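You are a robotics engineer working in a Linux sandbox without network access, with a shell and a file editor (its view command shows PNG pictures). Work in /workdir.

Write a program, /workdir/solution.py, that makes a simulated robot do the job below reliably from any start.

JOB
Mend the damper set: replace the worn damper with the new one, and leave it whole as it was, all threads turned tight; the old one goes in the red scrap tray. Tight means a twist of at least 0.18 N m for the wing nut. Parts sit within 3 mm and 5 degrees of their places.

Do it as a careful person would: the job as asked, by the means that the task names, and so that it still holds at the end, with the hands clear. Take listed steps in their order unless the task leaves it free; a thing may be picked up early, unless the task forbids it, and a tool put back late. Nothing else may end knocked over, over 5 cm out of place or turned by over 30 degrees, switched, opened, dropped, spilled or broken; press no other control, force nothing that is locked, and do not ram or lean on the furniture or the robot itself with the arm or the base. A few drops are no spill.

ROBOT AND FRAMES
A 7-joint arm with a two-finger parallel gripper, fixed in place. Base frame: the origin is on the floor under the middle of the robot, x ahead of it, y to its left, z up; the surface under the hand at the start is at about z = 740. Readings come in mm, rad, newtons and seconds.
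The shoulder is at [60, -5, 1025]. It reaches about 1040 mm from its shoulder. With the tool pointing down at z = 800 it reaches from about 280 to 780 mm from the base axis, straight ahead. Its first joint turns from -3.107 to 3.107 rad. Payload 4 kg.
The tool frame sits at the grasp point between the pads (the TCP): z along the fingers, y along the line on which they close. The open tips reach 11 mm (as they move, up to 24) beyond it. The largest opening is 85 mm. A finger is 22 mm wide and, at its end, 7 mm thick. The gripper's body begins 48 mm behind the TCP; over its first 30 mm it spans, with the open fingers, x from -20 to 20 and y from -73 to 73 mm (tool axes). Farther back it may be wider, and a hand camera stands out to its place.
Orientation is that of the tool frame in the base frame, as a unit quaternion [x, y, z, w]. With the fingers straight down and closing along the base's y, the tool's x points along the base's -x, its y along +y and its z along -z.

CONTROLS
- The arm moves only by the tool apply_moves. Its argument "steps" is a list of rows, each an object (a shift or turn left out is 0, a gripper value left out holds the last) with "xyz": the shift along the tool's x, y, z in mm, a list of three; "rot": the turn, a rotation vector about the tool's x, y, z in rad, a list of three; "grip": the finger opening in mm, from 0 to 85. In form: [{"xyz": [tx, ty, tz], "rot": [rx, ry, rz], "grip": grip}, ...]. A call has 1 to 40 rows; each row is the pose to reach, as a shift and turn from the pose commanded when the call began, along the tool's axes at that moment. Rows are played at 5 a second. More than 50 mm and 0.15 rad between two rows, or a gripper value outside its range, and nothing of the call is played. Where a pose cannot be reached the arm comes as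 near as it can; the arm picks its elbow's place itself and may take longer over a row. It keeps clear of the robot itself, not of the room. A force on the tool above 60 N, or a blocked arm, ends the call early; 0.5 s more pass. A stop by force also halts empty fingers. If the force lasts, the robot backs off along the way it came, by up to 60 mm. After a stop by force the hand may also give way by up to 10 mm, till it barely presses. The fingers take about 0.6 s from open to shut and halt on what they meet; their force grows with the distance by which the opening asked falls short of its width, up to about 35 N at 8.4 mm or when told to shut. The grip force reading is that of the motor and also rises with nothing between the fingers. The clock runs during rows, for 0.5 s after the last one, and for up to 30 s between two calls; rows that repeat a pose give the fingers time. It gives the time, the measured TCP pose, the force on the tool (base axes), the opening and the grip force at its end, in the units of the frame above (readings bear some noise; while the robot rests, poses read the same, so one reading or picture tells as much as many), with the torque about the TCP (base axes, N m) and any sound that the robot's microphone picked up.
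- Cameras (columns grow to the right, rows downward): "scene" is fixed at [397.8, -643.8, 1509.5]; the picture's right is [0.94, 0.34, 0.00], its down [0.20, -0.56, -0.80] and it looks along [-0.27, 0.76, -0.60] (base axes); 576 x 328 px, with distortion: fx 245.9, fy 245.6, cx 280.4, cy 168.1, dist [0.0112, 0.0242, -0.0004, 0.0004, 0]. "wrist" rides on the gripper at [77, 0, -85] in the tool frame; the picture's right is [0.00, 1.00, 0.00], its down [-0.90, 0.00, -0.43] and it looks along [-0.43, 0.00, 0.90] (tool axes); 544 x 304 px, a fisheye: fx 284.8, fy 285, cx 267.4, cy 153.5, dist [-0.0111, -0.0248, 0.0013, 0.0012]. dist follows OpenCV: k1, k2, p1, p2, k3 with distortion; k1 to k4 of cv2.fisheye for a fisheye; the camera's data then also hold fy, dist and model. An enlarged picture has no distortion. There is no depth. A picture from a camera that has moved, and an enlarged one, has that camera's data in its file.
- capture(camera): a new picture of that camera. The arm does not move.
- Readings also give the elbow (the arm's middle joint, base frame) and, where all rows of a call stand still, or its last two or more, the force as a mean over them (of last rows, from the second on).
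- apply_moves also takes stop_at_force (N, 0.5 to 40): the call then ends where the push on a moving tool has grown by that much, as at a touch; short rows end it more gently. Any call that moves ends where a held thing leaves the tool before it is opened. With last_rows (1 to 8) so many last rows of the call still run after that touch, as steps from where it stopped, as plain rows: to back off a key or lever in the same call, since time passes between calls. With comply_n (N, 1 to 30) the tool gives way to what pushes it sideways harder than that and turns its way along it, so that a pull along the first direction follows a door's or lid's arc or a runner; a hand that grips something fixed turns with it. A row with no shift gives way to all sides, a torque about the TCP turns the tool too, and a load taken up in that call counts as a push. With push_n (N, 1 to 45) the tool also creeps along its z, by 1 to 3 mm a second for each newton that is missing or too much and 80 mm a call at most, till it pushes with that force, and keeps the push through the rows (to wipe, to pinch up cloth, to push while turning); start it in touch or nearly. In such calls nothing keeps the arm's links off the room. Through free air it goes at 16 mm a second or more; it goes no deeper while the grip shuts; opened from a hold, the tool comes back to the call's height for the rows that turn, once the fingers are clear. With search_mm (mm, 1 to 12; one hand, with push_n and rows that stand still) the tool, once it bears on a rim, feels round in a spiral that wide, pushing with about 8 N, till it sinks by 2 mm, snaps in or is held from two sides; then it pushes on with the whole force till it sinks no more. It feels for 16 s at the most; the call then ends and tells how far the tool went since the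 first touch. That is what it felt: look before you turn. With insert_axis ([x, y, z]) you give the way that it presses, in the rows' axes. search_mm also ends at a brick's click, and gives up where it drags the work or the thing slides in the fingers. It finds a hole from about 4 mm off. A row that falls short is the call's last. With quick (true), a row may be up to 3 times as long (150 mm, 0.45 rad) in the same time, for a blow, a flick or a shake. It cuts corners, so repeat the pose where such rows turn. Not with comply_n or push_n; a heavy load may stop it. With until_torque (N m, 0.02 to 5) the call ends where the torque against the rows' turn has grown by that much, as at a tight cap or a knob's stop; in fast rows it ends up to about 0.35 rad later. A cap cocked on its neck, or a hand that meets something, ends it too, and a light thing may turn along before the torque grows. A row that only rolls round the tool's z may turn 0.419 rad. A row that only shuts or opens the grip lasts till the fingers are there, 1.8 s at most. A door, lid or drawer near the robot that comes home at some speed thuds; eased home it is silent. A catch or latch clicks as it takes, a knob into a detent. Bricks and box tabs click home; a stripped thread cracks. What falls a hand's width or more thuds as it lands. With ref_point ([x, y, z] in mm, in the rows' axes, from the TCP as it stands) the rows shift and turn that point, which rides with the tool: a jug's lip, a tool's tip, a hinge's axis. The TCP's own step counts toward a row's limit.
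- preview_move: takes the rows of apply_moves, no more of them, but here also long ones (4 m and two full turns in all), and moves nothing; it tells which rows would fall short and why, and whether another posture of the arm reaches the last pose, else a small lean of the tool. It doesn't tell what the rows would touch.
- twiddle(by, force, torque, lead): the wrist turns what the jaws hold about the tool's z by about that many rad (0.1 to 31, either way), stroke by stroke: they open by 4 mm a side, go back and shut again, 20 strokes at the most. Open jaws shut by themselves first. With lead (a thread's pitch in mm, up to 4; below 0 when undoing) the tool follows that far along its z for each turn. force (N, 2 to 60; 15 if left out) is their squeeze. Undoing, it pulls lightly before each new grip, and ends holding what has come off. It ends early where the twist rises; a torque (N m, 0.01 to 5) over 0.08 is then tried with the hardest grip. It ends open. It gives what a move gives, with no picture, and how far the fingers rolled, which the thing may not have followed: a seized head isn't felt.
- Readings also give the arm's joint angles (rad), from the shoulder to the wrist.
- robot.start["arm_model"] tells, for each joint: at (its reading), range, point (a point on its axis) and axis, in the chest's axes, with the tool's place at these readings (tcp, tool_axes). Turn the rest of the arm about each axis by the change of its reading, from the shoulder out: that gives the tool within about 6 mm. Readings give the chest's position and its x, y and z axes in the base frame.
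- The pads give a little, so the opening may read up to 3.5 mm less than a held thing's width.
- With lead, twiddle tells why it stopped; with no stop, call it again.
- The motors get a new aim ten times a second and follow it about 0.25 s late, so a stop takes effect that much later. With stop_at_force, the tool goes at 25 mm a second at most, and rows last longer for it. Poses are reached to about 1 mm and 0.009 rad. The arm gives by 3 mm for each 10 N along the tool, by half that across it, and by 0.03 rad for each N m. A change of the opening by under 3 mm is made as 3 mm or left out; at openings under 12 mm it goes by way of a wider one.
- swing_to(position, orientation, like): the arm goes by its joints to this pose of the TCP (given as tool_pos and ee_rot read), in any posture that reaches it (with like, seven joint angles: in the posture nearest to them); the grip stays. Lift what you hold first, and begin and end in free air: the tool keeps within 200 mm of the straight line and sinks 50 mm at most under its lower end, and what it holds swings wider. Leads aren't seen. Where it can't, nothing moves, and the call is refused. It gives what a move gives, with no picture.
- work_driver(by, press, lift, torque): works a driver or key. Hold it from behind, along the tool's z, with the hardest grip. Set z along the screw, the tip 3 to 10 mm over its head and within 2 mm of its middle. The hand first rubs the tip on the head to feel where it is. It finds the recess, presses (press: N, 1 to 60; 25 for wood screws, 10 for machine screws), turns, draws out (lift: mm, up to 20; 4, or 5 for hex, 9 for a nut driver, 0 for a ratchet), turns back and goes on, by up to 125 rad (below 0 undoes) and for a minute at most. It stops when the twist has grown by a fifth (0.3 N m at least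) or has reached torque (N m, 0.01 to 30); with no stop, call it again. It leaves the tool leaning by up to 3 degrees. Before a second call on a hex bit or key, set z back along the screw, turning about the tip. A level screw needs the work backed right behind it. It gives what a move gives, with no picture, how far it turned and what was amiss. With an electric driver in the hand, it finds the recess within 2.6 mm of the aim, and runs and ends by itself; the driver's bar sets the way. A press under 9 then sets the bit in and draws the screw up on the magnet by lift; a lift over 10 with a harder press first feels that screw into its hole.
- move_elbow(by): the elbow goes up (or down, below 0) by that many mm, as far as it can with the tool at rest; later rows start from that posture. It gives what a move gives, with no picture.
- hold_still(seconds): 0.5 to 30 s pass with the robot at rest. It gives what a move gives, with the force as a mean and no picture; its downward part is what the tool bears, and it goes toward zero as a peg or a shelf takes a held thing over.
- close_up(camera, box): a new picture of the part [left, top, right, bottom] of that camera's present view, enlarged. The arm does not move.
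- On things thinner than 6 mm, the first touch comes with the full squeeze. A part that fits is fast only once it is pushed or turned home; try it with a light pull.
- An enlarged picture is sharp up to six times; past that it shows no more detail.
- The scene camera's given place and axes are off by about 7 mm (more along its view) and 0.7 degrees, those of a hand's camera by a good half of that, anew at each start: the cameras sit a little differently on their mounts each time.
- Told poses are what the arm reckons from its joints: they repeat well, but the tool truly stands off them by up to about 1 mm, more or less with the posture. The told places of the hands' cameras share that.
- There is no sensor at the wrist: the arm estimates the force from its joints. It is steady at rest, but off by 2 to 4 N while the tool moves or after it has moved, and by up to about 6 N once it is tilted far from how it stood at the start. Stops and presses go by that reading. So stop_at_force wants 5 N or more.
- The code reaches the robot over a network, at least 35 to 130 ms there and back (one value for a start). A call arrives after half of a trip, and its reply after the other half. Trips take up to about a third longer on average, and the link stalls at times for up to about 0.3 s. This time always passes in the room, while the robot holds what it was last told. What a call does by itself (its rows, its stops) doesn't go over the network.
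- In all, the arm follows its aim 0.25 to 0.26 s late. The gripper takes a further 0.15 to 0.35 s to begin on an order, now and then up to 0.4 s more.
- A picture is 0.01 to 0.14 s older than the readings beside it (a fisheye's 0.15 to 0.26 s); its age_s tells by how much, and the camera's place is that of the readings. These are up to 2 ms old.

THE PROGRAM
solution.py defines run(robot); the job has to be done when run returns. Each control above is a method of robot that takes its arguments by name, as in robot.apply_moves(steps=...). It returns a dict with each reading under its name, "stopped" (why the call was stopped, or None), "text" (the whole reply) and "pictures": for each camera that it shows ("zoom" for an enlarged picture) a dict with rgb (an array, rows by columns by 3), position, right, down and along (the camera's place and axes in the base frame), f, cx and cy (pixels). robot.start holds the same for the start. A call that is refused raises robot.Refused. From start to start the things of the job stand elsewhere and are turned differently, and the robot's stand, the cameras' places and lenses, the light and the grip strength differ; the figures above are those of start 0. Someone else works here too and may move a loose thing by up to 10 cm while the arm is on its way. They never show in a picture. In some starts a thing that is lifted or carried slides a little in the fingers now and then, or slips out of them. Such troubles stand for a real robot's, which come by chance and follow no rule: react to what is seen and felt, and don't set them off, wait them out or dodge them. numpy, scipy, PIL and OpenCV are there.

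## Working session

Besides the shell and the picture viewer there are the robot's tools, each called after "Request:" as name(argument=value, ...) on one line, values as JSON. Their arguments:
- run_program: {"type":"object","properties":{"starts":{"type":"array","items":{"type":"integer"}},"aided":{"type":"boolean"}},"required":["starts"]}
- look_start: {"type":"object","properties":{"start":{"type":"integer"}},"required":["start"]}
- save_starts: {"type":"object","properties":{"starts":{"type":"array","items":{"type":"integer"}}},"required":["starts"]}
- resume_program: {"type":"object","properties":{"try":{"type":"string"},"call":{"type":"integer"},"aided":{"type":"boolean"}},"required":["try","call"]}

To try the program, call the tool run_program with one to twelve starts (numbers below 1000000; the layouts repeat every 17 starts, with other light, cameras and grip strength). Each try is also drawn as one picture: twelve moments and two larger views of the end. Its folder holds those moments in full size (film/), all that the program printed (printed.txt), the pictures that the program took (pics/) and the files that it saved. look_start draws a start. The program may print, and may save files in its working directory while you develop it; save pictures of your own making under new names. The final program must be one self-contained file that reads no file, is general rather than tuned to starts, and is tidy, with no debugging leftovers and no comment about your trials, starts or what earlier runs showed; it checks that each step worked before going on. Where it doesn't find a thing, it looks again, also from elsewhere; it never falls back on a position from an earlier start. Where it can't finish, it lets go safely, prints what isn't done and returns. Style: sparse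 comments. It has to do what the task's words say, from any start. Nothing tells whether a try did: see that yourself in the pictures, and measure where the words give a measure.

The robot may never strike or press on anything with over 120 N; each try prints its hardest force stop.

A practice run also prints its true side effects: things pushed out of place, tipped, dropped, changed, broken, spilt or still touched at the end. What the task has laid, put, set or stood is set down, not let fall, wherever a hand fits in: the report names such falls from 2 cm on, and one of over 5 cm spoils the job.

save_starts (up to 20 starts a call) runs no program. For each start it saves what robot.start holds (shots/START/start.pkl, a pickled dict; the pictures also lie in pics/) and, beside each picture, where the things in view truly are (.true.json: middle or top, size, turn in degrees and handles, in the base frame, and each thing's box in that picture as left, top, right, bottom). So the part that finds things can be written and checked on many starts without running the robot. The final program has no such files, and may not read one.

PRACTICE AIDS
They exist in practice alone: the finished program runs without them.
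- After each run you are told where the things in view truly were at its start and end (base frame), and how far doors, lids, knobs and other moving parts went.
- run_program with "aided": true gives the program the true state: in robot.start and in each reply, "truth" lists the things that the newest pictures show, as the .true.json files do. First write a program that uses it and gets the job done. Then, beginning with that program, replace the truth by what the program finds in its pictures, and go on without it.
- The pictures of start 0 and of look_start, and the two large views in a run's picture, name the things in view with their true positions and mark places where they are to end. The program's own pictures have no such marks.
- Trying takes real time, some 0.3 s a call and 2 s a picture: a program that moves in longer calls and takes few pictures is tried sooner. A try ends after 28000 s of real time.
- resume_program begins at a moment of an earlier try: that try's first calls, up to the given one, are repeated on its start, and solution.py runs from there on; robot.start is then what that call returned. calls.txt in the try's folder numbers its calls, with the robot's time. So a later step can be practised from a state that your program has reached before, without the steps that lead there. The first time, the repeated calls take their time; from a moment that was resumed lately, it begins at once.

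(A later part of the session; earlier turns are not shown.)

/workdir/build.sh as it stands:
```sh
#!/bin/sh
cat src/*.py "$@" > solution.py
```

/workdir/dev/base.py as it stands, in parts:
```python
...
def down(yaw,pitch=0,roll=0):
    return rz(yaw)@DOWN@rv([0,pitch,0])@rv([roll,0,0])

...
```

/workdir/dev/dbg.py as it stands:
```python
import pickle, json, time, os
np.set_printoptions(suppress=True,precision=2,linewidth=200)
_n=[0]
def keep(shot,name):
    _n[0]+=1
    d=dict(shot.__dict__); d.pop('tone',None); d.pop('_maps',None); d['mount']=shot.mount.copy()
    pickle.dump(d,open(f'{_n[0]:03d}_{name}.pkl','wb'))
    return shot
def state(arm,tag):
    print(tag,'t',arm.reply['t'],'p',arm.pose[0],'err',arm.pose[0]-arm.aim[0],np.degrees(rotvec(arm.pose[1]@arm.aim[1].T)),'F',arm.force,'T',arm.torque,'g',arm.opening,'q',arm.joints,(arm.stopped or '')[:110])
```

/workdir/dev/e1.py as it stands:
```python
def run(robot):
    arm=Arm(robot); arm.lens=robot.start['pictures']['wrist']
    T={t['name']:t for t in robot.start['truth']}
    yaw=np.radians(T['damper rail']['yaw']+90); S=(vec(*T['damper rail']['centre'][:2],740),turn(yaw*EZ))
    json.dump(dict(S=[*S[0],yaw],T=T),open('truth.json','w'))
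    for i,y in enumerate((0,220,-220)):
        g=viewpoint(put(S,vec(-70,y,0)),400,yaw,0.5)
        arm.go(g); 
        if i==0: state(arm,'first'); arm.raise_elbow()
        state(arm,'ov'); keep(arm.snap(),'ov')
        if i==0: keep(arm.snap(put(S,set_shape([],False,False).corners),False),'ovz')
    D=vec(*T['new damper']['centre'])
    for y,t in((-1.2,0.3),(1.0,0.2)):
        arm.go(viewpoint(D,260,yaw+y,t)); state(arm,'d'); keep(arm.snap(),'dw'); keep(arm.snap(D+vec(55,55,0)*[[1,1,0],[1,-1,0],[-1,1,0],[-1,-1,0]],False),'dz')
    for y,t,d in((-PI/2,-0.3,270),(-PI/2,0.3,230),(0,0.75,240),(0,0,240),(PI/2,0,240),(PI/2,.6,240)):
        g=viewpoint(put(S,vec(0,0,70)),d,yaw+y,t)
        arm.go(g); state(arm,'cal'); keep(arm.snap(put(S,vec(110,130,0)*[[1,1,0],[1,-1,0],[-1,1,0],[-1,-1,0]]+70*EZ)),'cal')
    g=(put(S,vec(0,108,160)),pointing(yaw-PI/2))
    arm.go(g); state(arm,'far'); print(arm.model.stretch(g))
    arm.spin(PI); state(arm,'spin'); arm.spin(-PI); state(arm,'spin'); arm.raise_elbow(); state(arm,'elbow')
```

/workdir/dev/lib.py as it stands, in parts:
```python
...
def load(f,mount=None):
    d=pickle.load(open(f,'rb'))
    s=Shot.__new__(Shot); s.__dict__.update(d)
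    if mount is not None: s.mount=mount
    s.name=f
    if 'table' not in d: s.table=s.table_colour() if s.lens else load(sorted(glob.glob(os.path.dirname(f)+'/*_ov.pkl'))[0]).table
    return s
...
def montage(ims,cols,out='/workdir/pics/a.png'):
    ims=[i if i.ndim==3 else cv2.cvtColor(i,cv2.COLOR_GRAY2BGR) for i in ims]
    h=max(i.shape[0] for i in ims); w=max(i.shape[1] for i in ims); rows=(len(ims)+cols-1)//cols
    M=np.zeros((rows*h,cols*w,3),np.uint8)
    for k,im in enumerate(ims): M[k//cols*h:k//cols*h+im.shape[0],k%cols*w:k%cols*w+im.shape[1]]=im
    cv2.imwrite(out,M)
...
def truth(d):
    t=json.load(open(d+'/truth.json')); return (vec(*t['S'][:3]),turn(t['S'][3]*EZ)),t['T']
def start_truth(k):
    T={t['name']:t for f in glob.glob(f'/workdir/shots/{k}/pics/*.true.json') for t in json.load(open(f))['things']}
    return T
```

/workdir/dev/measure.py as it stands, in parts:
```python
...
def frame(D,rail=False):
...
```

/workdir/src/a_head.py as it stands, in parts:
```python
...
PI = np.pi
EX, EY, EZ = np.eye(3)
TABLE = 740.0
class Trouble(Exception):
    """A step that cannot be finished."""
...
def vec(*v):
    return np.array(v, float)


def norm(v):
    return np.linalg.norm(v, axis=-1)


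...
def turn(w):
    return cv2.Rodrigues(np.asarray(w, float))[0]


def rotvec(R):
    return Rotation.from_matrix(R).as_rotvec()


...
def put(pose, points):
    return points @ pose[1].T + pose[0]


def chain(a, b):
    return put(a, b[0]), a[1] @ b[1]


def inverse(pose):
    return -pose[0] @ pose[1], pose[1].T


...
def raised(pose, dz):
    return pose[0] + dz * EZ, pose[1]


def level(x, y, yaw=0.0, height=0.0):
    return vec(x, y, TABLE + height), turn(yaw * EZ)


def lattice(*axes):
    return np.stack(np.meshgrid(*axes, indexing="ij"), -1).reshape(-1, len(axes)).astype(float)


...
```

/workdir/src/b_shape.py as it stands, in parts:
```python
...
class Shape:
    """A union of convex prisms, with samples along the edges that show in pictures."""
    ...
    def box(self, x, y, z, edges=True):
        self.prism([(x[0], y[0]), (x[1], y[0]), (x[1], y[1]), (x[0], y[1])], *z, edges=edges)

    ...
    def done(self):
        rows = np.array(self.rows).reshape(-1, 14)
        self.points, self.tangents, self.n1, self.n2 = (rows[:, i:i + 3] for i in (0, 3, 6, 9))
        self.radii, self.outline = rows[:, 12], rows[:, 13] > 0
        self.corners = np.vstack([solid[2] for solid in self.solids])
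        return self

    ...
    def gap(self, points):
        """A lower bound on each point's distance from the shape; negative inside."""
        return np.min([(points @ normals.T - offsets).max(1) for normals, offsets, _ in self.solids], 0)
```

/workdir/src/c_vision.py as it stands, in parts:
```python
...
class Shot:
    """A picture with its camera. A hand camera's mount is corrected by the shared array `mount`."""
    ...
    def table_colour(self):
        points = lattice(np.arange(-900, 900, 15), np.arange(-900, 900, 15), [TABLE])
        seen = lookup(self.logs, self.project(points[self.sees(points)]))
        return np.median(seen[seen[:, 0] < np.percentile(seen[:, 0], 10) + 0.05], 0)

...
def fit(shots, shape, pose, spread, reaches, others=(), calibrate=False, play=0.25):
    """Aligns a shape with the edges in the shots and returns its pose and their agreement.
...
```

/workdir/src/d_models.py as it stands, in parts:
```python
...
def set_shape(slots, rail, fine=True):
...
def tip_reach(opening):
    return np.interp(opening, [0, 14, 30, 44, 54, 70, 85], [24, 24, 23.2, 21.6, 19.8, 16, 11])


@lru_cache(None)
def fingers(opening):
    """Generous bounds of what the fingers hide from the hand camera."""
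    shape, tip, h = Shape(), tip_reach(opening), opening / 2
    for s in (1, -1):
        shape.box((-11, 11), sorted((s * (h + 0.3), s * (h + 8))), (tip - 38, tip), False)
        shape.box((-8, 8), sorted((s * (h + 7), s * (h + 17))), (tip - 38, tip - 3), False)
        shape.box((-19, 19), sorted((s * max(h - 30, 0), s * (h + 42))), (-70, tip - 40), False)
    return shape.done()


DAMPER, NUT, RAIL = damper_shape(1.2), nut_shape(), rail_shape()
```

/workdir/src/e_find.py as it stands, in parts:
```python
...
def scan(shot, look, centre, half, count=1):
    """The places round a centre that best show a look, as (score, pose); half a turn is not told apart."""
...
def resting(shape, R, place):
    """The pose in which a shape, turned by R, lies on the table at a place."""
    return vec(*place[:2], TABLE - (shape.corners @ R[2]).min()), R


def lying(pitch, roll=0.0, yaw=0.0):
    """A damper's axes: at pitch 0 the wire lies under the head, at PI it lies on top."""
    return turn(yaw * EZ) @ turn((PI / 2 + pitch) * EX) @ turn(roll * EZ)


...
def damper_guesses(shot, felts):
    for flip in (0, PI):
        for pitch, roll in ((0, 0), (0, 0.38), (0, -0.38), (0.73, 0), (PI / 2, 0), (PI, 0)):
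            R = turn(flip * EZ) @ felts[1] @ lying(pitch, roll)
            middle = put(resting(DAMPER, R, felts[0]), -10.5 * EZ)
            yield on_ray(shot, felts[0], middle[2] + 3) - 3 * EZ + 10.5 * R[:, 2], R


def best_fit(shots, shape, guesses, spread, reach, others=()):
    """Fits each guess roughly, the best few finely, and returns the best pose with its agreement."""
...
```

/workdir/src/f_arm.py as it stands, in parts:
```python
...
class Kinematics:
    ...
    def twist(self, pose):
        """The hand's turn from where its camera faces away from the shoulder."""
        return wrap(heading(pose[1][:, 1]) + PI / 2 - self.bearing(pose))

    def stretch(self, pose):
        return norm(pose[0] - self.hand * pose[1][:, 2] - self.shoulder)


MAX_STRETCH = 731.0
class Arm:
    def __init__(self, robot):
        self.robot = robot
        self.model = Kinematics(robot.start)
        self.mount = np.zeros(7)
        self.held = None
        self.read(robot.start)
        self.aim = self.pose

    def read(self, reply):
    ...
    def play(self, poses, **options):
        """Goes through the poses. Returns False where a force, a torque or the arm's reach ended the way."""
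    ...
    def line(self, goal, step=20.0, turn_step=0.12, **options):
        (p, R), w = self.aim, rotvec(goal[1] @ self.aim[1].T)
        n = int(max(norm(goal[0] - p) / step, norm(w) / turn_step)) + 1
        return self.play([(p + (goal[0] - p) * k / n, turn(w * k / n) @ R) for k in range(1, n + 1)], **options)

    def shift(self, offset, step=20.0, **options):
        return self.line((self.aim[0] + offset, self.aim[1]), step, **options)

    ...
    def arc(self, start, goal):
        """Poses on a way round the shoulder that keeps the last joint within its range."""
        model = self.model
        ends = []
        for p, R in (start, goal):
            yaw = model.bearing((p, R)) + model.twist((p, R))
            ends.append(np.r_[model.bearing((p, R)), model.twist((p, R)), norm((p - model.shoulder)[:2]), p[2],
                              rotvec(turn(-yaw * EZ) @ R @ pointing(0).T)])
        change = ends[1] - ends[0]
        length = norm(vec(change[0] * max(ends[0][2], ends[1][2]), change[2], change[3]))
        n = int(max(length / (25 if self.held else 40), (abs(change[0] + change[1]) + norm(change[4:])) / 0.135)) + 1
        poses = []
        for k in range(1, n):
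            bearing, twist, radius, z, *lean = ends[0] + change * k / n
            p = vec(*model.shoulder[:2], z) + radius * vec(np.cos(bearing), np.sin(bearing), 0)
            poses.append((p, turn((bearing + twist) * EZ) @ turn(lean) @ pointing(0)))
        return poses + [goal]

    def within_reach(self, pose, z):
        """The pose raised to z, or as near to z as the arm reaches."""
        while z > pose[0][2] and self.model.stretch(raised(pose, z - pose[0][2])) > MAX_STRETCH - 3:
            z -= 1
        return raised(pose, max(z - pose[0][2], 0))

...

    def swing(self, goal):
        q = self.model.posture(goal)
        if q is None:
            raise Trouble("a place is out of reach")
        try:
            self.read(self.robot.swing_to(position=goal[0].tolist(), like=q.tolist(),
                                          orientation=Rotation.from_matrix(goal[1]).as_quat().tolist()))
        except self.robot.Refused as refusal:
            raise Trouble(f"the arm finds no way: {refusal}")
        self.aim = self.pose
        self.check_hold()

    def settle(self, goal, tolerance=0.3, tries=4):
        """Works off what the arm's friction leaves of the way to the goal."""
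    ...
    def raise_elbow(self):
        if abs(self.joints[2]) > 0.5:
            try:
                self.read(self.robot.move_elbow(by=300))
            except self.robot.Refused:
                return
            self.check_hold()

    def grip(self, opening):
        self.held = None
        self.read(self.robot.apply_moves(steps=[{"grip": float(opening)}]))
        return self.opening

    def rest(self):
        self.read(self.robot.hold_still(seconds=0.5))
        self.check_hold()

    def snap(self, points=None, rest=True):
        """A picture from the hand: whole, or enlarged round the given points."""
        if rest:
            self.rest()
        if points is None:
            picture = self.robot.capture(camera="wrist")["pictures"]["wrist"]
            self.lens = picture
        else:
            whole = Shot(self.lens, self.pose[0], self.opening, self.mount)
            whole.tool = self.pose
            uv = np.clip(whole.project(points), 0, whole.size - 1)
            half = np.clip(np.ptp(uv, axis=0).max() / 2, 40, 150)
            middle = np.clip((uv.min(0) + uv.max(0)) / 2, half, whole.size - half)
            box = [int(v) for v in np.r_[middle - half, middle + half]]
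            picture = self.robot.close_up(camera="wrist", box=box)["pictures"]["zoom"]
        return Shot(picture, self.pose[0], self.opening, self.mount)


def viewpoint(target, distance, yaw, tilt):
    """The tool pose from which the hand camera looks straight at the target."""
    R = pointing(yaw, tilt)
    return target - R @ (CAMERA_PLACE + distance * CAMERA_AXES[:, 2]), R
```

View /workdir/pics/a.png

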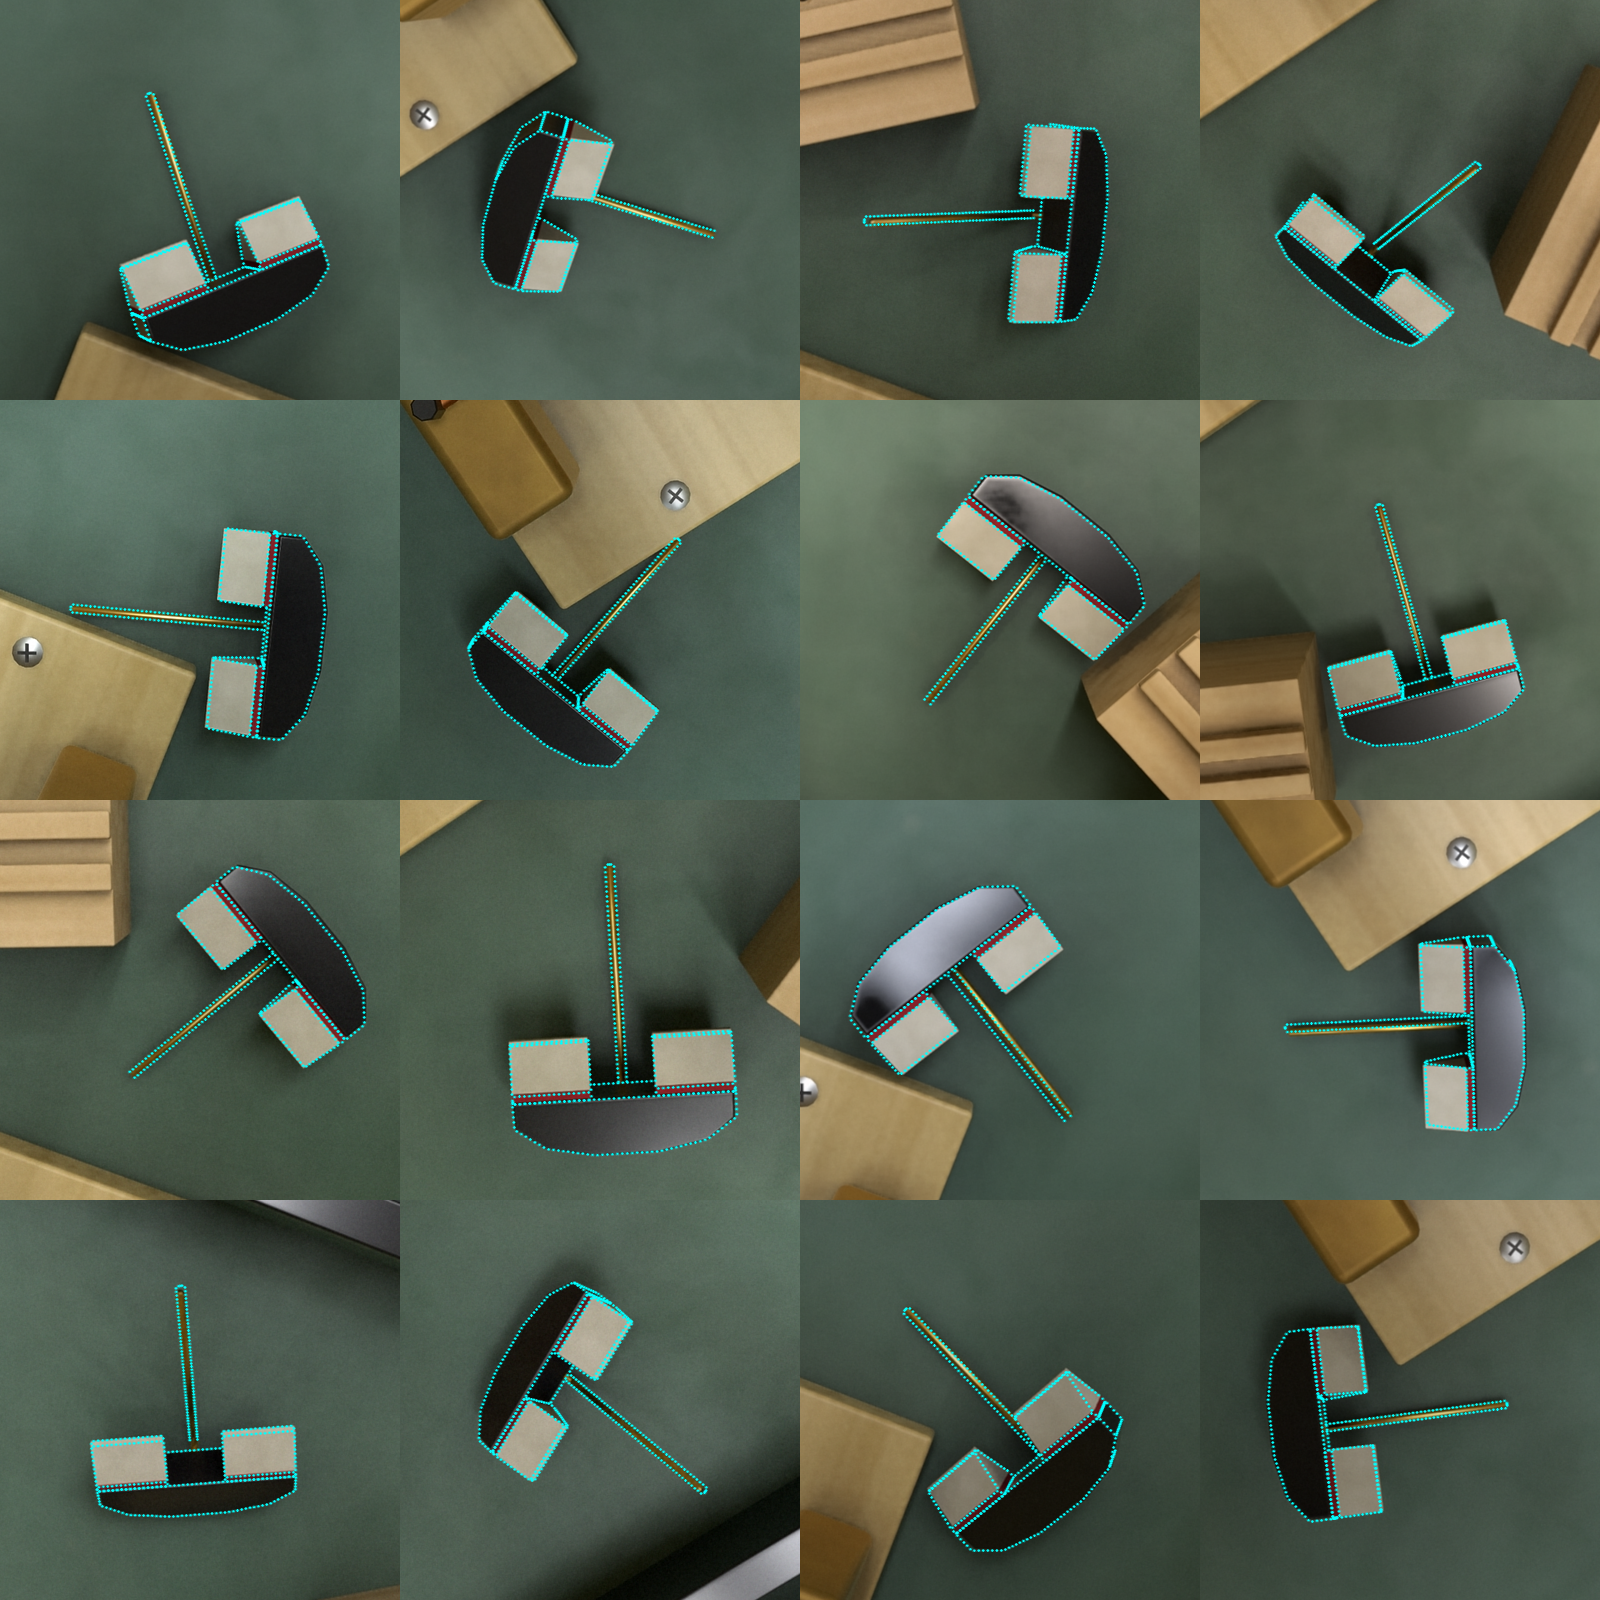

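```bash
cd /workdir && cat > /tmp/v.py <<'E'
exec(open('/workdir/dev/lib.py').read())
ims=[]; D=pickle.load(open('dev/dampers.pkl','rb'))
for k in range(17):
    T=start_truth(k); yaw=np.radians(T['damper rail']['yaw']+90); S=level(*T['damper rail']['centre'][:2],yaw)
    d=T['new damper']; y=np.radians(d['yaw'])
    if k in D: P=D[k]
    elif k==0: R=lying(0,0.35,y+PI); P=(vec(*d['centre'])+22.9*R[:,2]+5*EZ,R)
    else: R=lying(0,0,y-PI/2); P=(vec(*d['centre'])+22.9*R[:,2]+5*EZ,R)
    im=np.full((400,400,3),255,np.uint8); B=inverse(S)
    px=lambda p:np.int32(np.c_[(-put(B,p)[:,1]-60)*1.3,200-put(B,p)[:,0]*1.3])
    def draw(shape,pose,c):
        for _,_,cs in shape.solids: cv2.polylines(im,[cv2.convexHull(px(put(pose,cs)))],True,c,1)
    draw(set_shape([],True,False),S,(0,120,200)); draw(DAMPER,P,(0,0,0))
    st=T.get('damper stand'); g=None
    if st:
        sh=Shape(); sh.box((-27,27),(-35,35),(0,52)); sh.done(); SP=level(*st['centre'][:2],np.radians(st['yaw'])); draw(sh,SP,(0,150,0))
        g=[sh.gap(put(inverse(SP),put(P,lattice([e*27],[0],np.linspace(-11,11,9))))).min().round(1) for e in(1,-1)]
    ks=Shape(); ks.box((-110,110),(-316,-302),(0,34)); ks.done(); draw(ks,S,(100,100,100))
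    cv2.putText(im,f'{k} {g and [float(x) for x in g]}',(5,20),0,.6,(0,0,255),1); ims.append(im)
montage(ims,4)
E
python3 /tmp/v.py
```

```text
(no output)
```

View /workdir/pics/a.png

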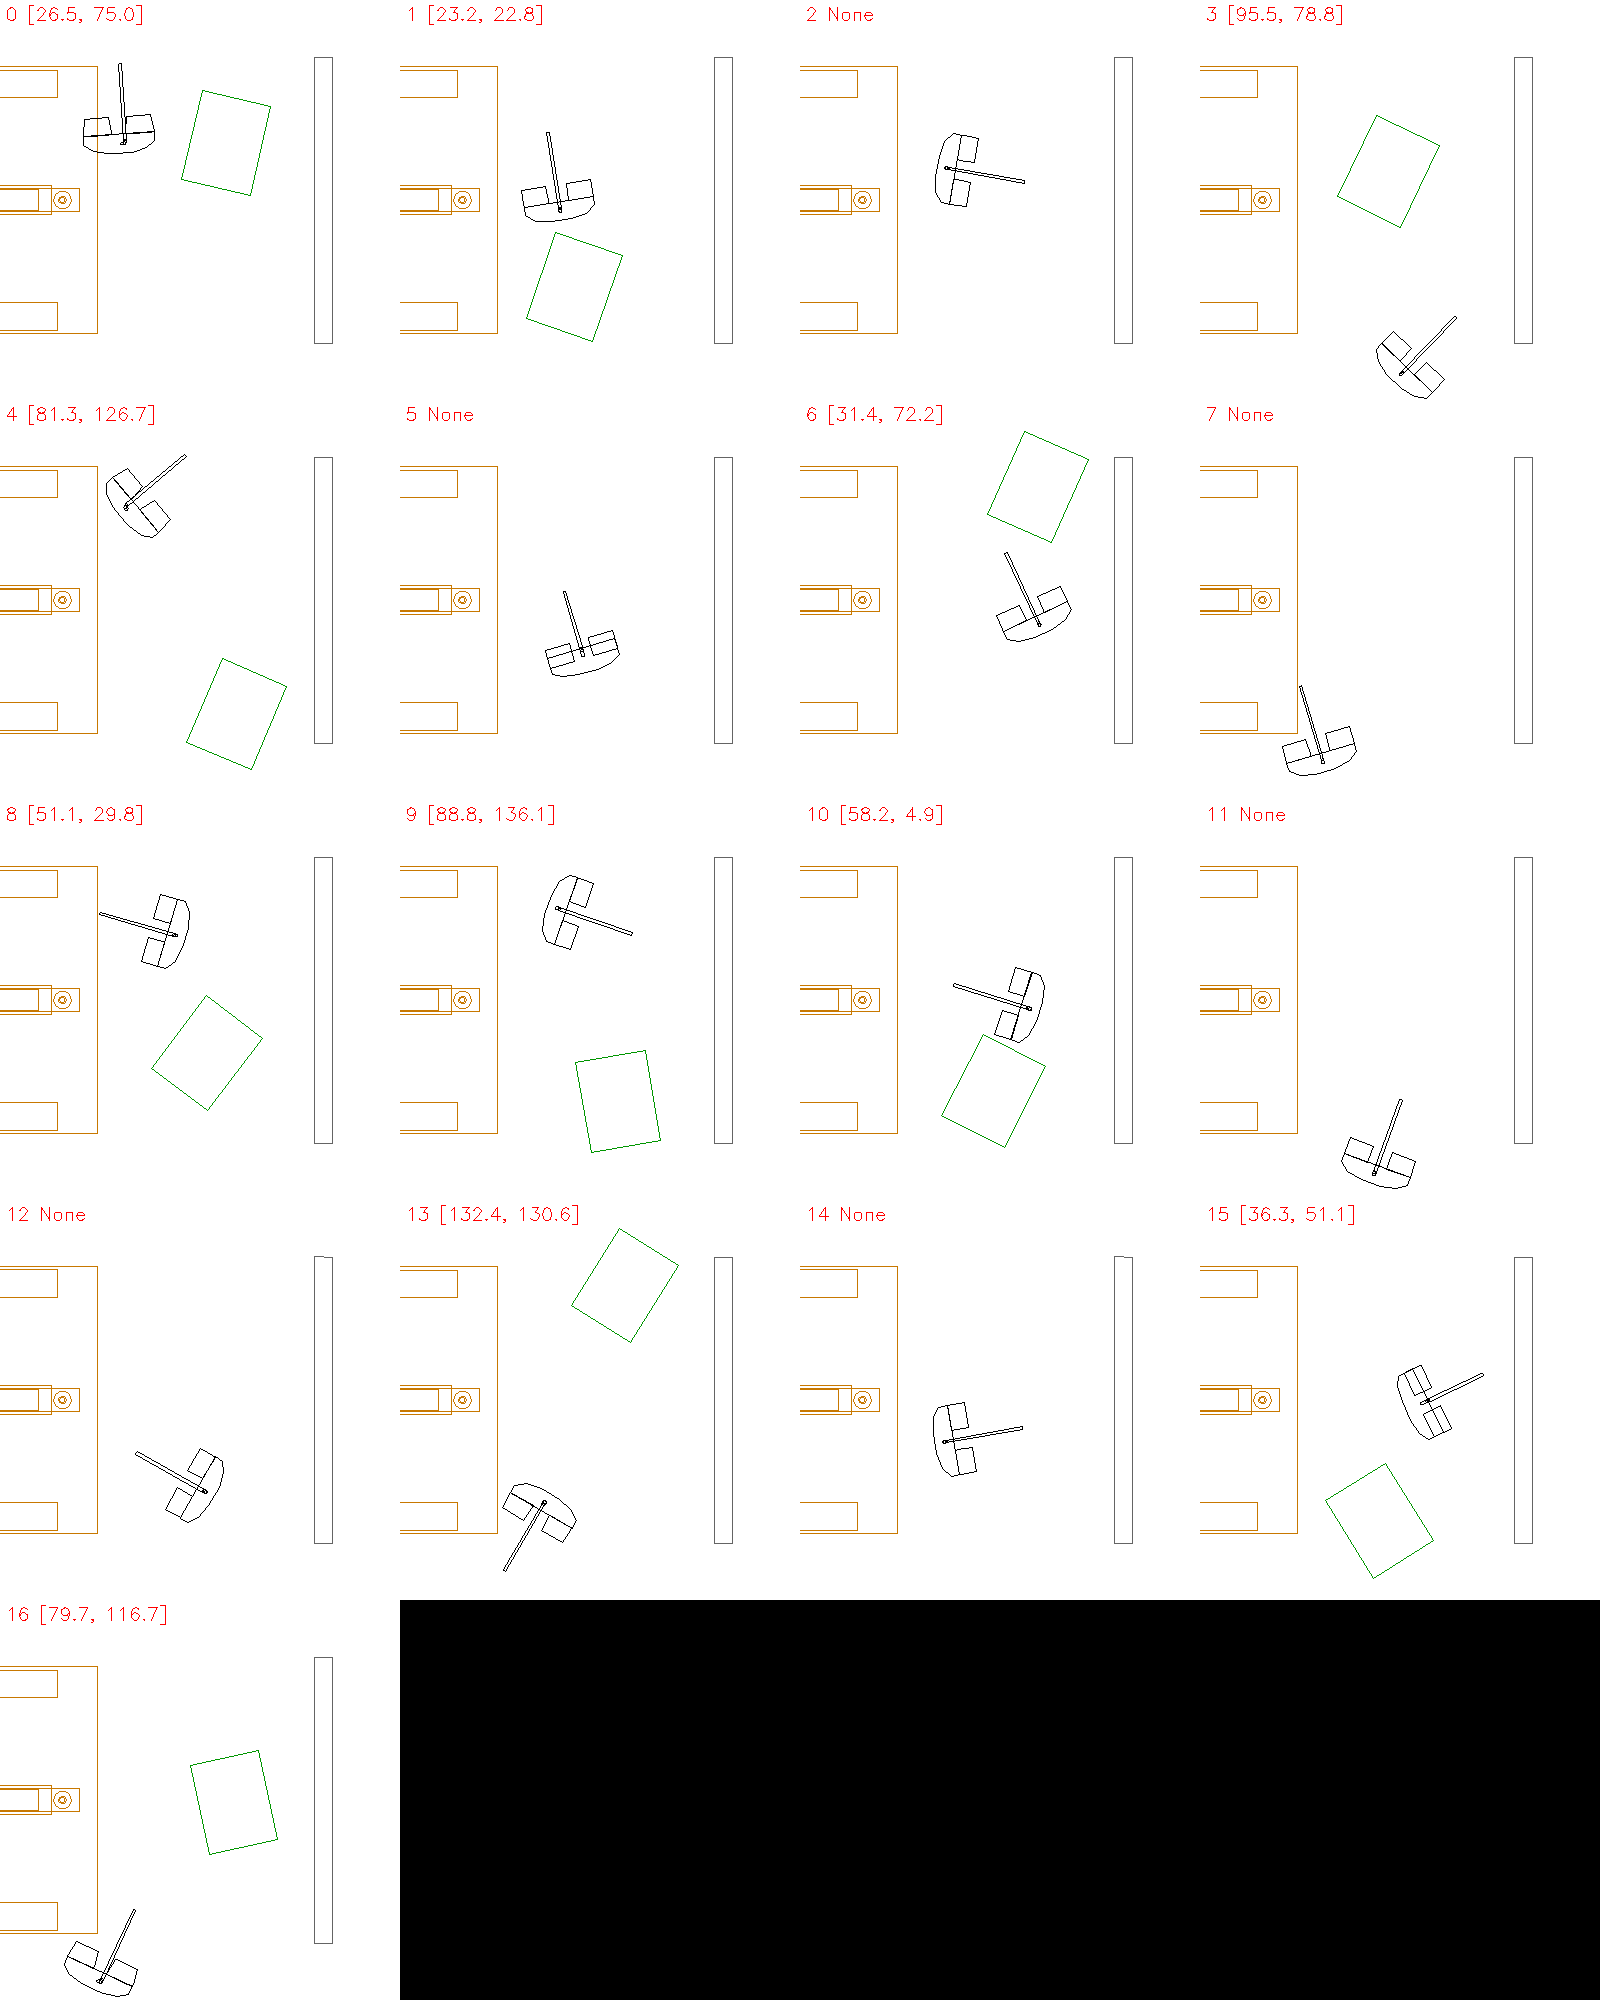

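```bash
cd /workdir && python3 - <<'E'
p='src/d_models.py'; s=open(p).read()
s=s.replace('''DAMPER, NUT, RAIL =''','''@lru_cache(None)
def hand_points(opening):
    """Points on the outside of the hand and its camera, in the tool's frame."""
    tip, h = tip_reach(opening), opening / 2
    knuckle = max(65, h + 32)
    side = np.vstack([lattice([-11, -5, 0, 5, 11], [h, h + 7.5], tip - vec(0, 6, 12, 20, 29, 38)),
                      lattice([-8, 0, 8], [h + 16], tip - vec(11, 20, 29)),
                      lattice([-14, 0, 14], [h + 8, h + 19, h + 30], tip - vec(38, 52)),
                      lattice([-20, -7, 7, 20], np.linspace(0, knuckle, 7), [-48]),
                      lattice([-20, -7, 7, 20], [knuckle], [-60, -72, -84]),
                      lattice([-58, -47], [0, 12, 24], [-80, -100, -120]),
                      lattice([80], [0, 22, 45], [-130, -155]),
                      [(x, y, z) for x, z in ((67, -91), (78, -86), (88, -81), (93, -92), (98, -104)) for y in (0, 7, 14)],
                      [(43 * np.cos(a), 43 * np.sin(a), z) for a in np.linspace(0, PI, 10) for z in (-85, -105, -130, -170)]])
    return np.vstack([side, side * [1, -1, 1]])


DAMPER, NUT, RAIL =''')
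open(p,'w').write(s)
p='src/f_arm.py'; s=open(p).read()
s=s.replace('''        self.held = None
        self.read(robot.start)
        self.aim = self.pose
''','''        self.held, self.load = None, np.zeros((0, 3))
        self.read(robot.start)
        self.aim = self.pose
        self.table = None
''')
a=s.index('    def within_reach'); b=s.index('    def swing')
s=s[:a]+'''    def lowest(self, pose):
        """The height over the table of the lowest point of the hand and what it holds."""
        return put(pose, np.vstack([hand_points(round(self.opening)), self.load]))[:, 2].min() - TABLE

    def above(self, pose, floor):
        """The pose raised till all is `floor` over the table, as far as the arm reaches."""
        rise = floor - self.lowest(pose)
        while rise > 0 and self.model.stretch(raised(pose, rise)) > MAX_STRETCH - 2:
            rise -= 1
        return raised(pose, max(rise, 0))

    def go(self, goal, floor=150.0):
        """Moves through free air: straight up, across at `floor` over the table or more, and straight down."""
        start, end = self.above(self.aim, floor), self.above(goal, floor)
        if start[0][2] > self.aim[0][2] + 1 and not self.line(start):
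            raise Trouble("the way up is barred")
        way = [self.above(pose, floor) for pose in self.arc(self.aim, end)]
        if not self.play(way):
            if self.stopped:
                raise Trouble("the hand met something on its way")
            self.swing(end)
        if end[0][2] > goal[0][2] + 0.1 and not self.line(goal):
            raise Trouble("the way down is barred")
        if norm(self.pose[0] - self.aim[0]) > 1.5 or norm(rotvec(self.pose[1] @ self.aim[1].T)) > 0.012:
            self.settle(goal, 1.0, 1)

'''+s[b:]
s=s.replace("max(length / (25 if self.held else 40),","max(length / (25 if self.held else 35),")
s=s.replace('''        self.held = None
        self.read(self.robot.apply_moves(steps=[{"grip"''','''        self.held, self.load = None, self.load[:0]
        self.read(self.robot.apply_moves(steps=[{"grip"''')
s=s.replace("whole = Shot(self.lens, self.pose[0], self.opening, self.mount)","whole = Shot(self.lens, self.pose[0], self.opening, self.mount, self.table)")
s=s.replace("return Shot(picture, self.pose[0], self.opening, self.mount)","return Shot(picture, self.pose[0], self.opening, self.mount, self.table)")
open(p,'w').write(s)
p='dev/dbg.py'; s=open(p).read()
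s=s.replace("d.pop('tone',None); d.pop('_maps',None);","[d.pop(k,None) for k in('tone','logs','paint','solid')];")
open(p,'w').write(s)
E
cat > dev/e2.py <<'E'
def cube(c,r): return c+lattice([-r,r],[-r,r],[0])
def desc(P):
    R=P[1]; return f'roll {np.degrees(np.arcsin(R[2,0])):.1f} pitch {np.degrees(np.arctan2(-R[2,2],R[2,1])):.1f} p {P[0]} low {put(P,DAMPER.corners)[:,2].min()-740:.1f}'
def see(arm,c,yaw,tag):
    z=[]
    for t in (0.85,0.0):
        arm.go(viewpoint(c,230,yaw,t),60); z.append(keep(arm.snap(cube(c,60)),tag))
    sc,f=scan(z[1],FELT_LOOK,c,50)[0]
    P,s=best_fit(z,DAMPER,damper_guesses(z[1],f),[4,4,3,.15,.15,.15],5)
    print(tag,round(s,2),desc(P)); return P
def grasp(P,theta,flip,depth=8,width=54,at=vec(0,0,0)):
    z=vec(0,-np.sin(theta),-np.cos(theta)); y=flip*EX; R=P[1]@np.array([np.cross(y,z),y,z]).T
    G=(put(P,at)-R[:,2]*(tip_reach(width)-depth),R)
    low=min(put(G,hand_points(o))[:,2].min() for o in(width,width+12))-740
    return raised(G,max(0,1.5-low))
def pick(arm,P,G,width=54):
    arm.grip(width+14); arm.go(raised(G,25),70); ok=arm.line(G,5,stop_at_force=7); state(arm,'down')
    arm.grip(width-10 if width>12 else 0); arm.rest(); state(arm,'shut'); rel=chain(inverse(arm.pose),P); arm.held=arm.opening if width>12 else None; arm.load=put(rel,DAMPER.corners)
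    arm.shift(40*EZ); s=keep(arm.snap(arm.load@arm.pose[1].T+arm.pose[0]),'hand')
    Q,sc=fit([s],DAMPER,chain(s.tool,rel),[2,2,2,.08,.08,.08],(3,2,1.2,.8,.5)); rel2=chain(inverse(s.tool),Q)
    print('inhand',round(sc,2),rel[0],rel2[0]-rel[0],np.degrees(rotvec(rel2[1]@rel[1].T))); return rel2
def place(arm,rel,R,c,width=54):
    G=chain(resting(DAMPER,R,c),inverse(rel)); G=raised(G,max(0,-arm.lowest(G)))
    arm.go(raised(G,10),60); arm.line(raised(G,-4),2,stop_at_force=5); print('touch',(arm.pose[0]-G[0]).round(1),arm.force,bool(arm.stopped))
    arm.rest(); arm.aim=arm.pose
    arm.grip(width+16); arm.shift(50*EZ)
def run(robot):
    arm=Arm(robot); arm.lens=robot.start['pictures']['wrist']; arm.table=Shot(arm.lens,arm.pose[0]).table
    T={t['name']:t for t in robot.start['truth']}
    yaw=np.radians(T['damper rail']['yaw']+90); S=(vec(*T['damper rail']['centre'][:2],740),turn(yaw*EZ))
    json.dump(dict(S=[*S[0],yaw],T=T),open('truth.json','w'))
    arm.go(viewpoint(put(S,vec(-70,0,0)),400,yaw,0.5)); arm.raise_elbow(); arm.table=keep(arm.snap(),'ov').table_colour()
    sh=[]
    for y,t,d in((-PI/2,-0.1,270),(0,0.3,280),(PI/2,0,240),(PI/2,.7,240)):
        arm.go(viewpoint(put(S,vec(0,0,70)),d,yaw+y,t)); sh.append(keep(arm.snap(put(S,vec(110,130,0)*[[1,1,0],[1,-1,0],[-1,1,0],[-1,-1,0]]+70*EZ)),'cal'))
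    S,sc=fit(sh,set_shape(range(6),True),S,[5,5,1,.003,.003,.02],[8,6,4,3,2,1.5,1,0.7],calibrate=True); print(sc,arm.mount)
    P=see(arm,vec(*T['new damper']['centre']),yaw+PI/2,'first'); spot=put(S,vec(-210,-30,0))
    def best(P,theta,**k):
        return min((grasp(P,theta,f,**k) for f in(1,-1)),key=lambda G:abs(arm.model.twist(G))-5*G[1][2,0])
    pitch=lambda P:np.arctan2(-P[1][2,2],P[1][2,1])
    for i in range(3):
        rel=pick(arm,P,best(P,PI/2+pitch(P)*(i>0)*0)); place(arm,rel,lying(0,0,yaw),spot); P=see(arm,spot,yaw+PI/2,'A')
    rel=pick(arm,P,best(P,PI/2,width=2,depth=2,at=vec(0,-14,-35)),2); place(arm,rel,lying(0,0,yaw),spot,2); arm.grip(85); P=see(arm,spot,yaw+PI/2,'W')
    rel=pick(arm,P,grasp(P,PI/2+0.3,-1)); place(arm,rel,lying(0.73,0,yaw),spot); P=see(arm,spot,yaw+PI/2,'C')
    G=best(P,PI/2+0.73-0.95); rel=pick(arm,P,G); place(arm,rel,lying(0.73+0.95+0.62,0,yaw),spot); P=see(arm,spot,yaw+PI/2,'U')
E
./build.sh dev/dbg.py dev/e2.py
```

```text
(no output)
```

Request:
run_program(starts=[9], aided=true)

```text
start 9: the program crashed; ended at 47 s after 33 calls; force stops 0; side effects: dm damper4 is still touched; dm nut2 is still touched; picture: runs/012_start9/film.png
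truly, at the start (base frame, mm): damper middle [580.0, 181.0, 802.0], turned -90.0 degrees; damper middle [580.0, 152.0, 802.0], turned -90.0 degrees; damper middle [580.0, 123.0, 802.0], turned -90.0 degrees; new damper middle [642.0, -96.0, 751.0], turned -109.0 degrees; damper middle [580.0, 65.0, 802.0], turned -90.0 degrees; damper middle [580.0, 36.0, 802.0], turned -90.0 degrees; damper rail middle [580.0, 110.0, 848.0], turned -90.0 degrees; wing nut middle [580.0, 218.0, 865.0], turned -90.0 degrees; wing nut middle [580.0, 2.0, 865.0], turned -90.0 degrees; worn damper middle [580.0, 94.0, 802.0], turned -90.0 degrees; red scrap tray top [461.0, 351.0, 744.0], turned 95.0 degrees; damper stand middle [502.0, -118.0, 766.0], turned -80.0 degrees; scrap tray middle [461.0, 351.0, 752.0], turned -85.0 degrees; key slip middle [590.0, -199.0, 757.0], turned 0.0 degrees
truly, at the end (base frame, mm): damper middle [580.0, 181.0, 802.0], turned -90.0 degrees; damper middle [580.0, 152.0, 802.0], turned -90.0 degrees; damper middle [580.0, 123.0, 802.0], turned -90.0 degrees; new damper middle [575.0, -83.0, 817.0], turned -60.0 degrees; damper middle [580.0, 65.0, 802.0], turned -90.0 degrees; damper middle [580.0, 36.0, 802.0], turned -90.0 degrees; damper rail middle [580.0, 110.0, 848.0], turned -90.0 degrees; wing nut middle [580.0, 218.0, 865.0], turned -90.0 degrees; wing nut middle [580.0, 2.0, 865.0], turned -128.0 degrees; worn damper middle [580.0, 94.0, 802.0], turned -90.0 degrees; red scrap tray top [461.0, 351.0, 744.0], turned 95.0 degrees; damper stand middle [502.0, -118.0, 766.0], turned -80.0 degrees; key slip middle [590.0, -199.0, 757.0], turned 0.0 degrees; bass key block middle [562.0, -257.0, 784.0], turned -90.0 degrees; name board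 middle [765.0, -260.0, 770.0], turned 0.0 degrees; slotted rest middle [765.0, -260.0, 749.0], turned -90.0 degrees
0.6527270715787145 [-4.81 -1.89 10.26 -0.01 -0.    0.   -0.  ]
first 0.61 roll -0.3 pitch -1.0 p [649.57 -73.32 755.22] low -0.4
down t 39.8 p [649.2 -73.2 766.8] err [-0.24  0.3  -0.22] [0.28 0.01 0.13] F [0.  1.1 3.3] T [-0.17  0.03  0.13] g 68.0 q [-0.56  1.18 -0.97  1.25  0.95  1.17  0.79] 
shut t 42.0 p [649.2 -73.2 766.9] err [-0.24  0.3  -0.12] [0.28 0.01 0.13] F [0.1 1.1 3.4] T [-0.18  0.03  0.14] g 54.0 q [-0.56  1.18 -0.97  1.25  0.95  1.17  0.79] 
inhand 0.98 [-0.25  0.35 11.67] [-1.08 -0.36  1.65] [ 0.24 -0.12 -0.52]
Traceback (most recent call last):
  File "solution.py", line 833, in run
    rel=pick(arm,P,best(P,PI/2+pitch(P)*(i>0)*0)); place(arm,rel,lying(0,0,yaw),spot); P=see(arm,spot,yaw+PI/2,'A')
                                                   ~~~~~^^^^^^^^^^^^^^^^^^^^^^^^^^^^^
  File "solution.py", line 815, in place
    arm.go(raised(G,10),60); arm.line(raised(G,-4),2,stop_at_force=5); print('touch',(arm.pose[0]-G[0]).round(1),arm.force,bool(arm.stopped))
    ~~~~~~^^^^^^^^^^^^^^^^^
  File "solution.py", line 713, in go
    raise Trouble("the hand met something on its way")
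<run_path>.Trouble: the hand met something on its way
```

```bash
cd /workdir && python3 - <<'E'
p='src/f_arm.py'; s=open(p).read()
a=s.index('    def lowest'); b=s.index('    def swing')
s=s[:a]+'''    def outline(self, pose):
        return put(pose, np.vstack([hand_points(round(self.opening)), self.load]))

    def shortfall(self, pose, floor):
        """How far the hand and its load lie under the height that is safe for travel."""
        points = self.outline(pose)
        safe = np.full(len(points), floor)
        for frame, half, height in self.hills:
            over = (abs(put(inverse(frame), points)[:, :2]) < half).all(1)
            safe[over] = np.maximum(safe[over], height)
        return (TABLE + safe - points[:, 2]).max()

    def lifted(self, pose, z):
        """The pose raised to z, as far as the arm reaches."""
        rise = z - pose[0][2]
        while rise > 0 and self.model.stretch(raised(pose, rise)) > MAX_STRETCH - 2:
            rise -= 1
        return raised(pose, max(rise, 0))

    def go(self, goal, floor=105.0):
        """Moves through free air: straight up, across at a safe height, and straight down."""
        way = [self.aim] + self.arc(self.aim, goal)
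        lacks = [self.shortfall(pose, floor) for pose in way]
        height = max((pose[0][2] + lack for pose, lack in zip(way, lacks) if lack > 0), default=0)
        way = [self.lifted(pose, height) for pose in way]
        if way[0][0][2] > self.aim[0][2] + 1 and not self.line(way[0]):
            raise Trouble("the way up is barred")
        if not self.play(way[1:]):
            if self.stopped:
                raise Trouble("the hand met something on its way")
            self.swing(way[-1])
        if way[-1][0][2] > goal[0][2] + 0.1 and not self.line(goal):
            raise Trouble("the way down is barred")
        if norm(self.pose[0] - self.aim[0]) > 1.5 or norm(rotvec(self.pose[1] @ self.aim[1].T)) > 0.012:
            self.settle(goal, 1.0, 1)

'''+s[b:]
s=s.replace("        self.table = None\n","        self.table, self.hills = None, []\n")
open(p,'w').write(s)
p='dev/e2.py'; s=open(p).read()
s=s.replace("G=raised(G,max(0,-arm.lowest(G)))","G=raised(G,max(0,740-arm.outline(G)[:,2].min()))")
s=s.replace("    sh=[]\n","    sh=[]; arm.hills=[(S,(125,155),150)]\n")
open(p,'w').write(s)
E
./build.sh dev/dbg.py dev/e2.py
```

```text
(no output)
```

Request:
run_program(starts=[9], aided=true)

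```text
start 9: the program crashed; ended at 92 s after 49 calls; force stops 0; side effects: none; picture: runs/013_start9/film.png
truly, at the start (base frame, mm): damper middle [580.0, 181.0, 802.0], turned -90.0 degrees; damper middle [580.0, 152.0, 802.0], turned -90.0 degrees; damper middle [580.0, 123.0, 802.0], turned -90.0 degrees; new damper middle [642.0, -96.0, 751.0], turned -109.0 degrees; damper middle [580.0, 65.0, 802.0], turned -90.0 degrees; damper middle [580.0, 36.0, 802.0], turned -90.0 degrees; damper rail middle [580.0, 110.0, 848.0], turned -90.0 degrees; wing nut middle [580.0, 218.0, 865.0], turned -90.0 degrees; wing nut middle [580.0, 2.0, 865.0], turned -90.0 degrees; worn damper middle [580.0, 94.0, 802.0], turned -90.0 degrees; red scrap tray top [461.0, 351.0, 744.0], turned 95.0 degrees; damper stand middle [502.0, -118.0, 766.0], turned -80.0 degrees; scrap tray middle [461.0, 351.0, 752.0], turned -85.0 degrees; key slip middle [590.0, -199.0, 757.0], turned 0.0 degrees
truly, at the end (base frame, mm): damper middle [580.0, 181.0, 802.0], turned -90.0 degrees; damper middle [580.0, 152.0, 802.0], turned -90.0 degrees; damper middle [580.0, 123.0, 802.0], turned -90.0 degrees; new damper middle [366.0, 104.0, 750.0], turned -3.0 degrees; damper middle [580.0, 65.0, 802.0], turned -90.0 degrees; damper middle [580.0, 36.0, 802.0], turned -90.0 degrees; damper rail middle [580.0, 110.0, 848.0], turned -90.0 degrees; wing nut middle [580.0, 218.0, 865.0], turned -90.0 degrees; wing nut middle [580.0, 2.0, 865.0], turned -90.0 degrees; worn damper middle [580.0, 94.0, 802.0], turned -90.0 degrees; red scrap tray top [461.0, 351.0, 744.0], turned 95.0 degrees; damper stand middle [502.0, -118.0, 766.0], turned -80.0 degrees; scrap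 tray middle [461.0, 351.0, 752.0], turned -85.0 degrees; key slip middle [590.0, -199.0, 757.0], turned 0.0 degrees; bass key block middle [562.0, -257.0, 784.0], turned -90.0 degrees
0.6485471218649873 [-4.85 -1.81 10.26 -0.01  0.    0.01 -0.  ]
first 0.61 roll 0.2 pitch -1.3 p [649.63 -73.33 754.97] low -0.9
down t 41.1 p [649.6 -73.2 766.4] err [ 0.01  0.39 -0.37] [ 0.11  0.07 -0.11] F [-0.5  0.2  2.7] T [ 0.1  -0.15  0.02] g 68.0 q [-0.56  1.19 -0.97  1.24  0.95  1.18  0.79] 
shut t 43.3 p [649.7 -73.2 766.6] err [ 0.11  0.39 -0.17] [ 0.11  0.07 -0.11] F [-0.4  0.   2.8] T [ 0.12 -0.13  0.  ] g 54.0 q [-0.56  1.19 -0.97  1.24  0.95  1.18  0.79] 
inhand 0.98 [-0.42  0.04 11.62] [-0.82 -0.1   1.31] [-0.25 -0.39 -0.82]
touch [ 0.1  0.5 -1. ] [-1.8  1.2  1.5] True
A 0.7 roll 19.4 pitch -0.7 p [363.76  81.53 754.24] low -0.3
Traceback (most recent call last):
  File "solution.py", line 843, in run
    rel=pick(arm,P,best(P,PI/2+pitch(P)*(i>0)*0)); place(arm,rel,lying(0,0,yaw),spot); P=see(arm,spot,yaw+PI/2,'A')
  File "solution.py", line 818, in pick
    arm.grip(width+14); arm.go(raised(G,25),70); ok=arm.line(G,5,stop_at_force=7); state(arm,'down')
                        ~~~~~~^^^^^^^^^^^^^^^^^
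  File "solution.py", line 726, in go
    raise Trouble("the way down is barred")
<run_path>.Trouble: the way down is barred
```

```bash
cd /workdir && cut -c1-260 runs/013_start9/calls.txt | tail -28
```

```text
22 34.9 s hold_still
23 35.0 s close_up
24 36.8 s apply_moves
25 38.0 s apply_moves
26 39.3 s apply_moves
27 41.1 s apply_moves
28 42.2 s apply_moves
29 43.3 s hold_still
30 44.4 s apply_moves
31 45.5 s hold_still
32 45.5 s close_up
33 47.3 s apply_moves
34 52.1 s apply_moves
35 54.1 s apply_moves
36 56.4 s apply_moves
37 57.4 s hold_still
38 59.0 s apply_moves
39 60.1 s apply_moves
40 64.5 s apply_moves
41 79.5 s swing_to
42 80.5 s hold_still
43 80.6 s close_up
44 82.8 s apply_moves
45 83.9 s hold_still
46 83.9 s close_up
47 85.9 s apply_moves
48 90.8 s apply_moves
49 92.4 s apply_moves
```

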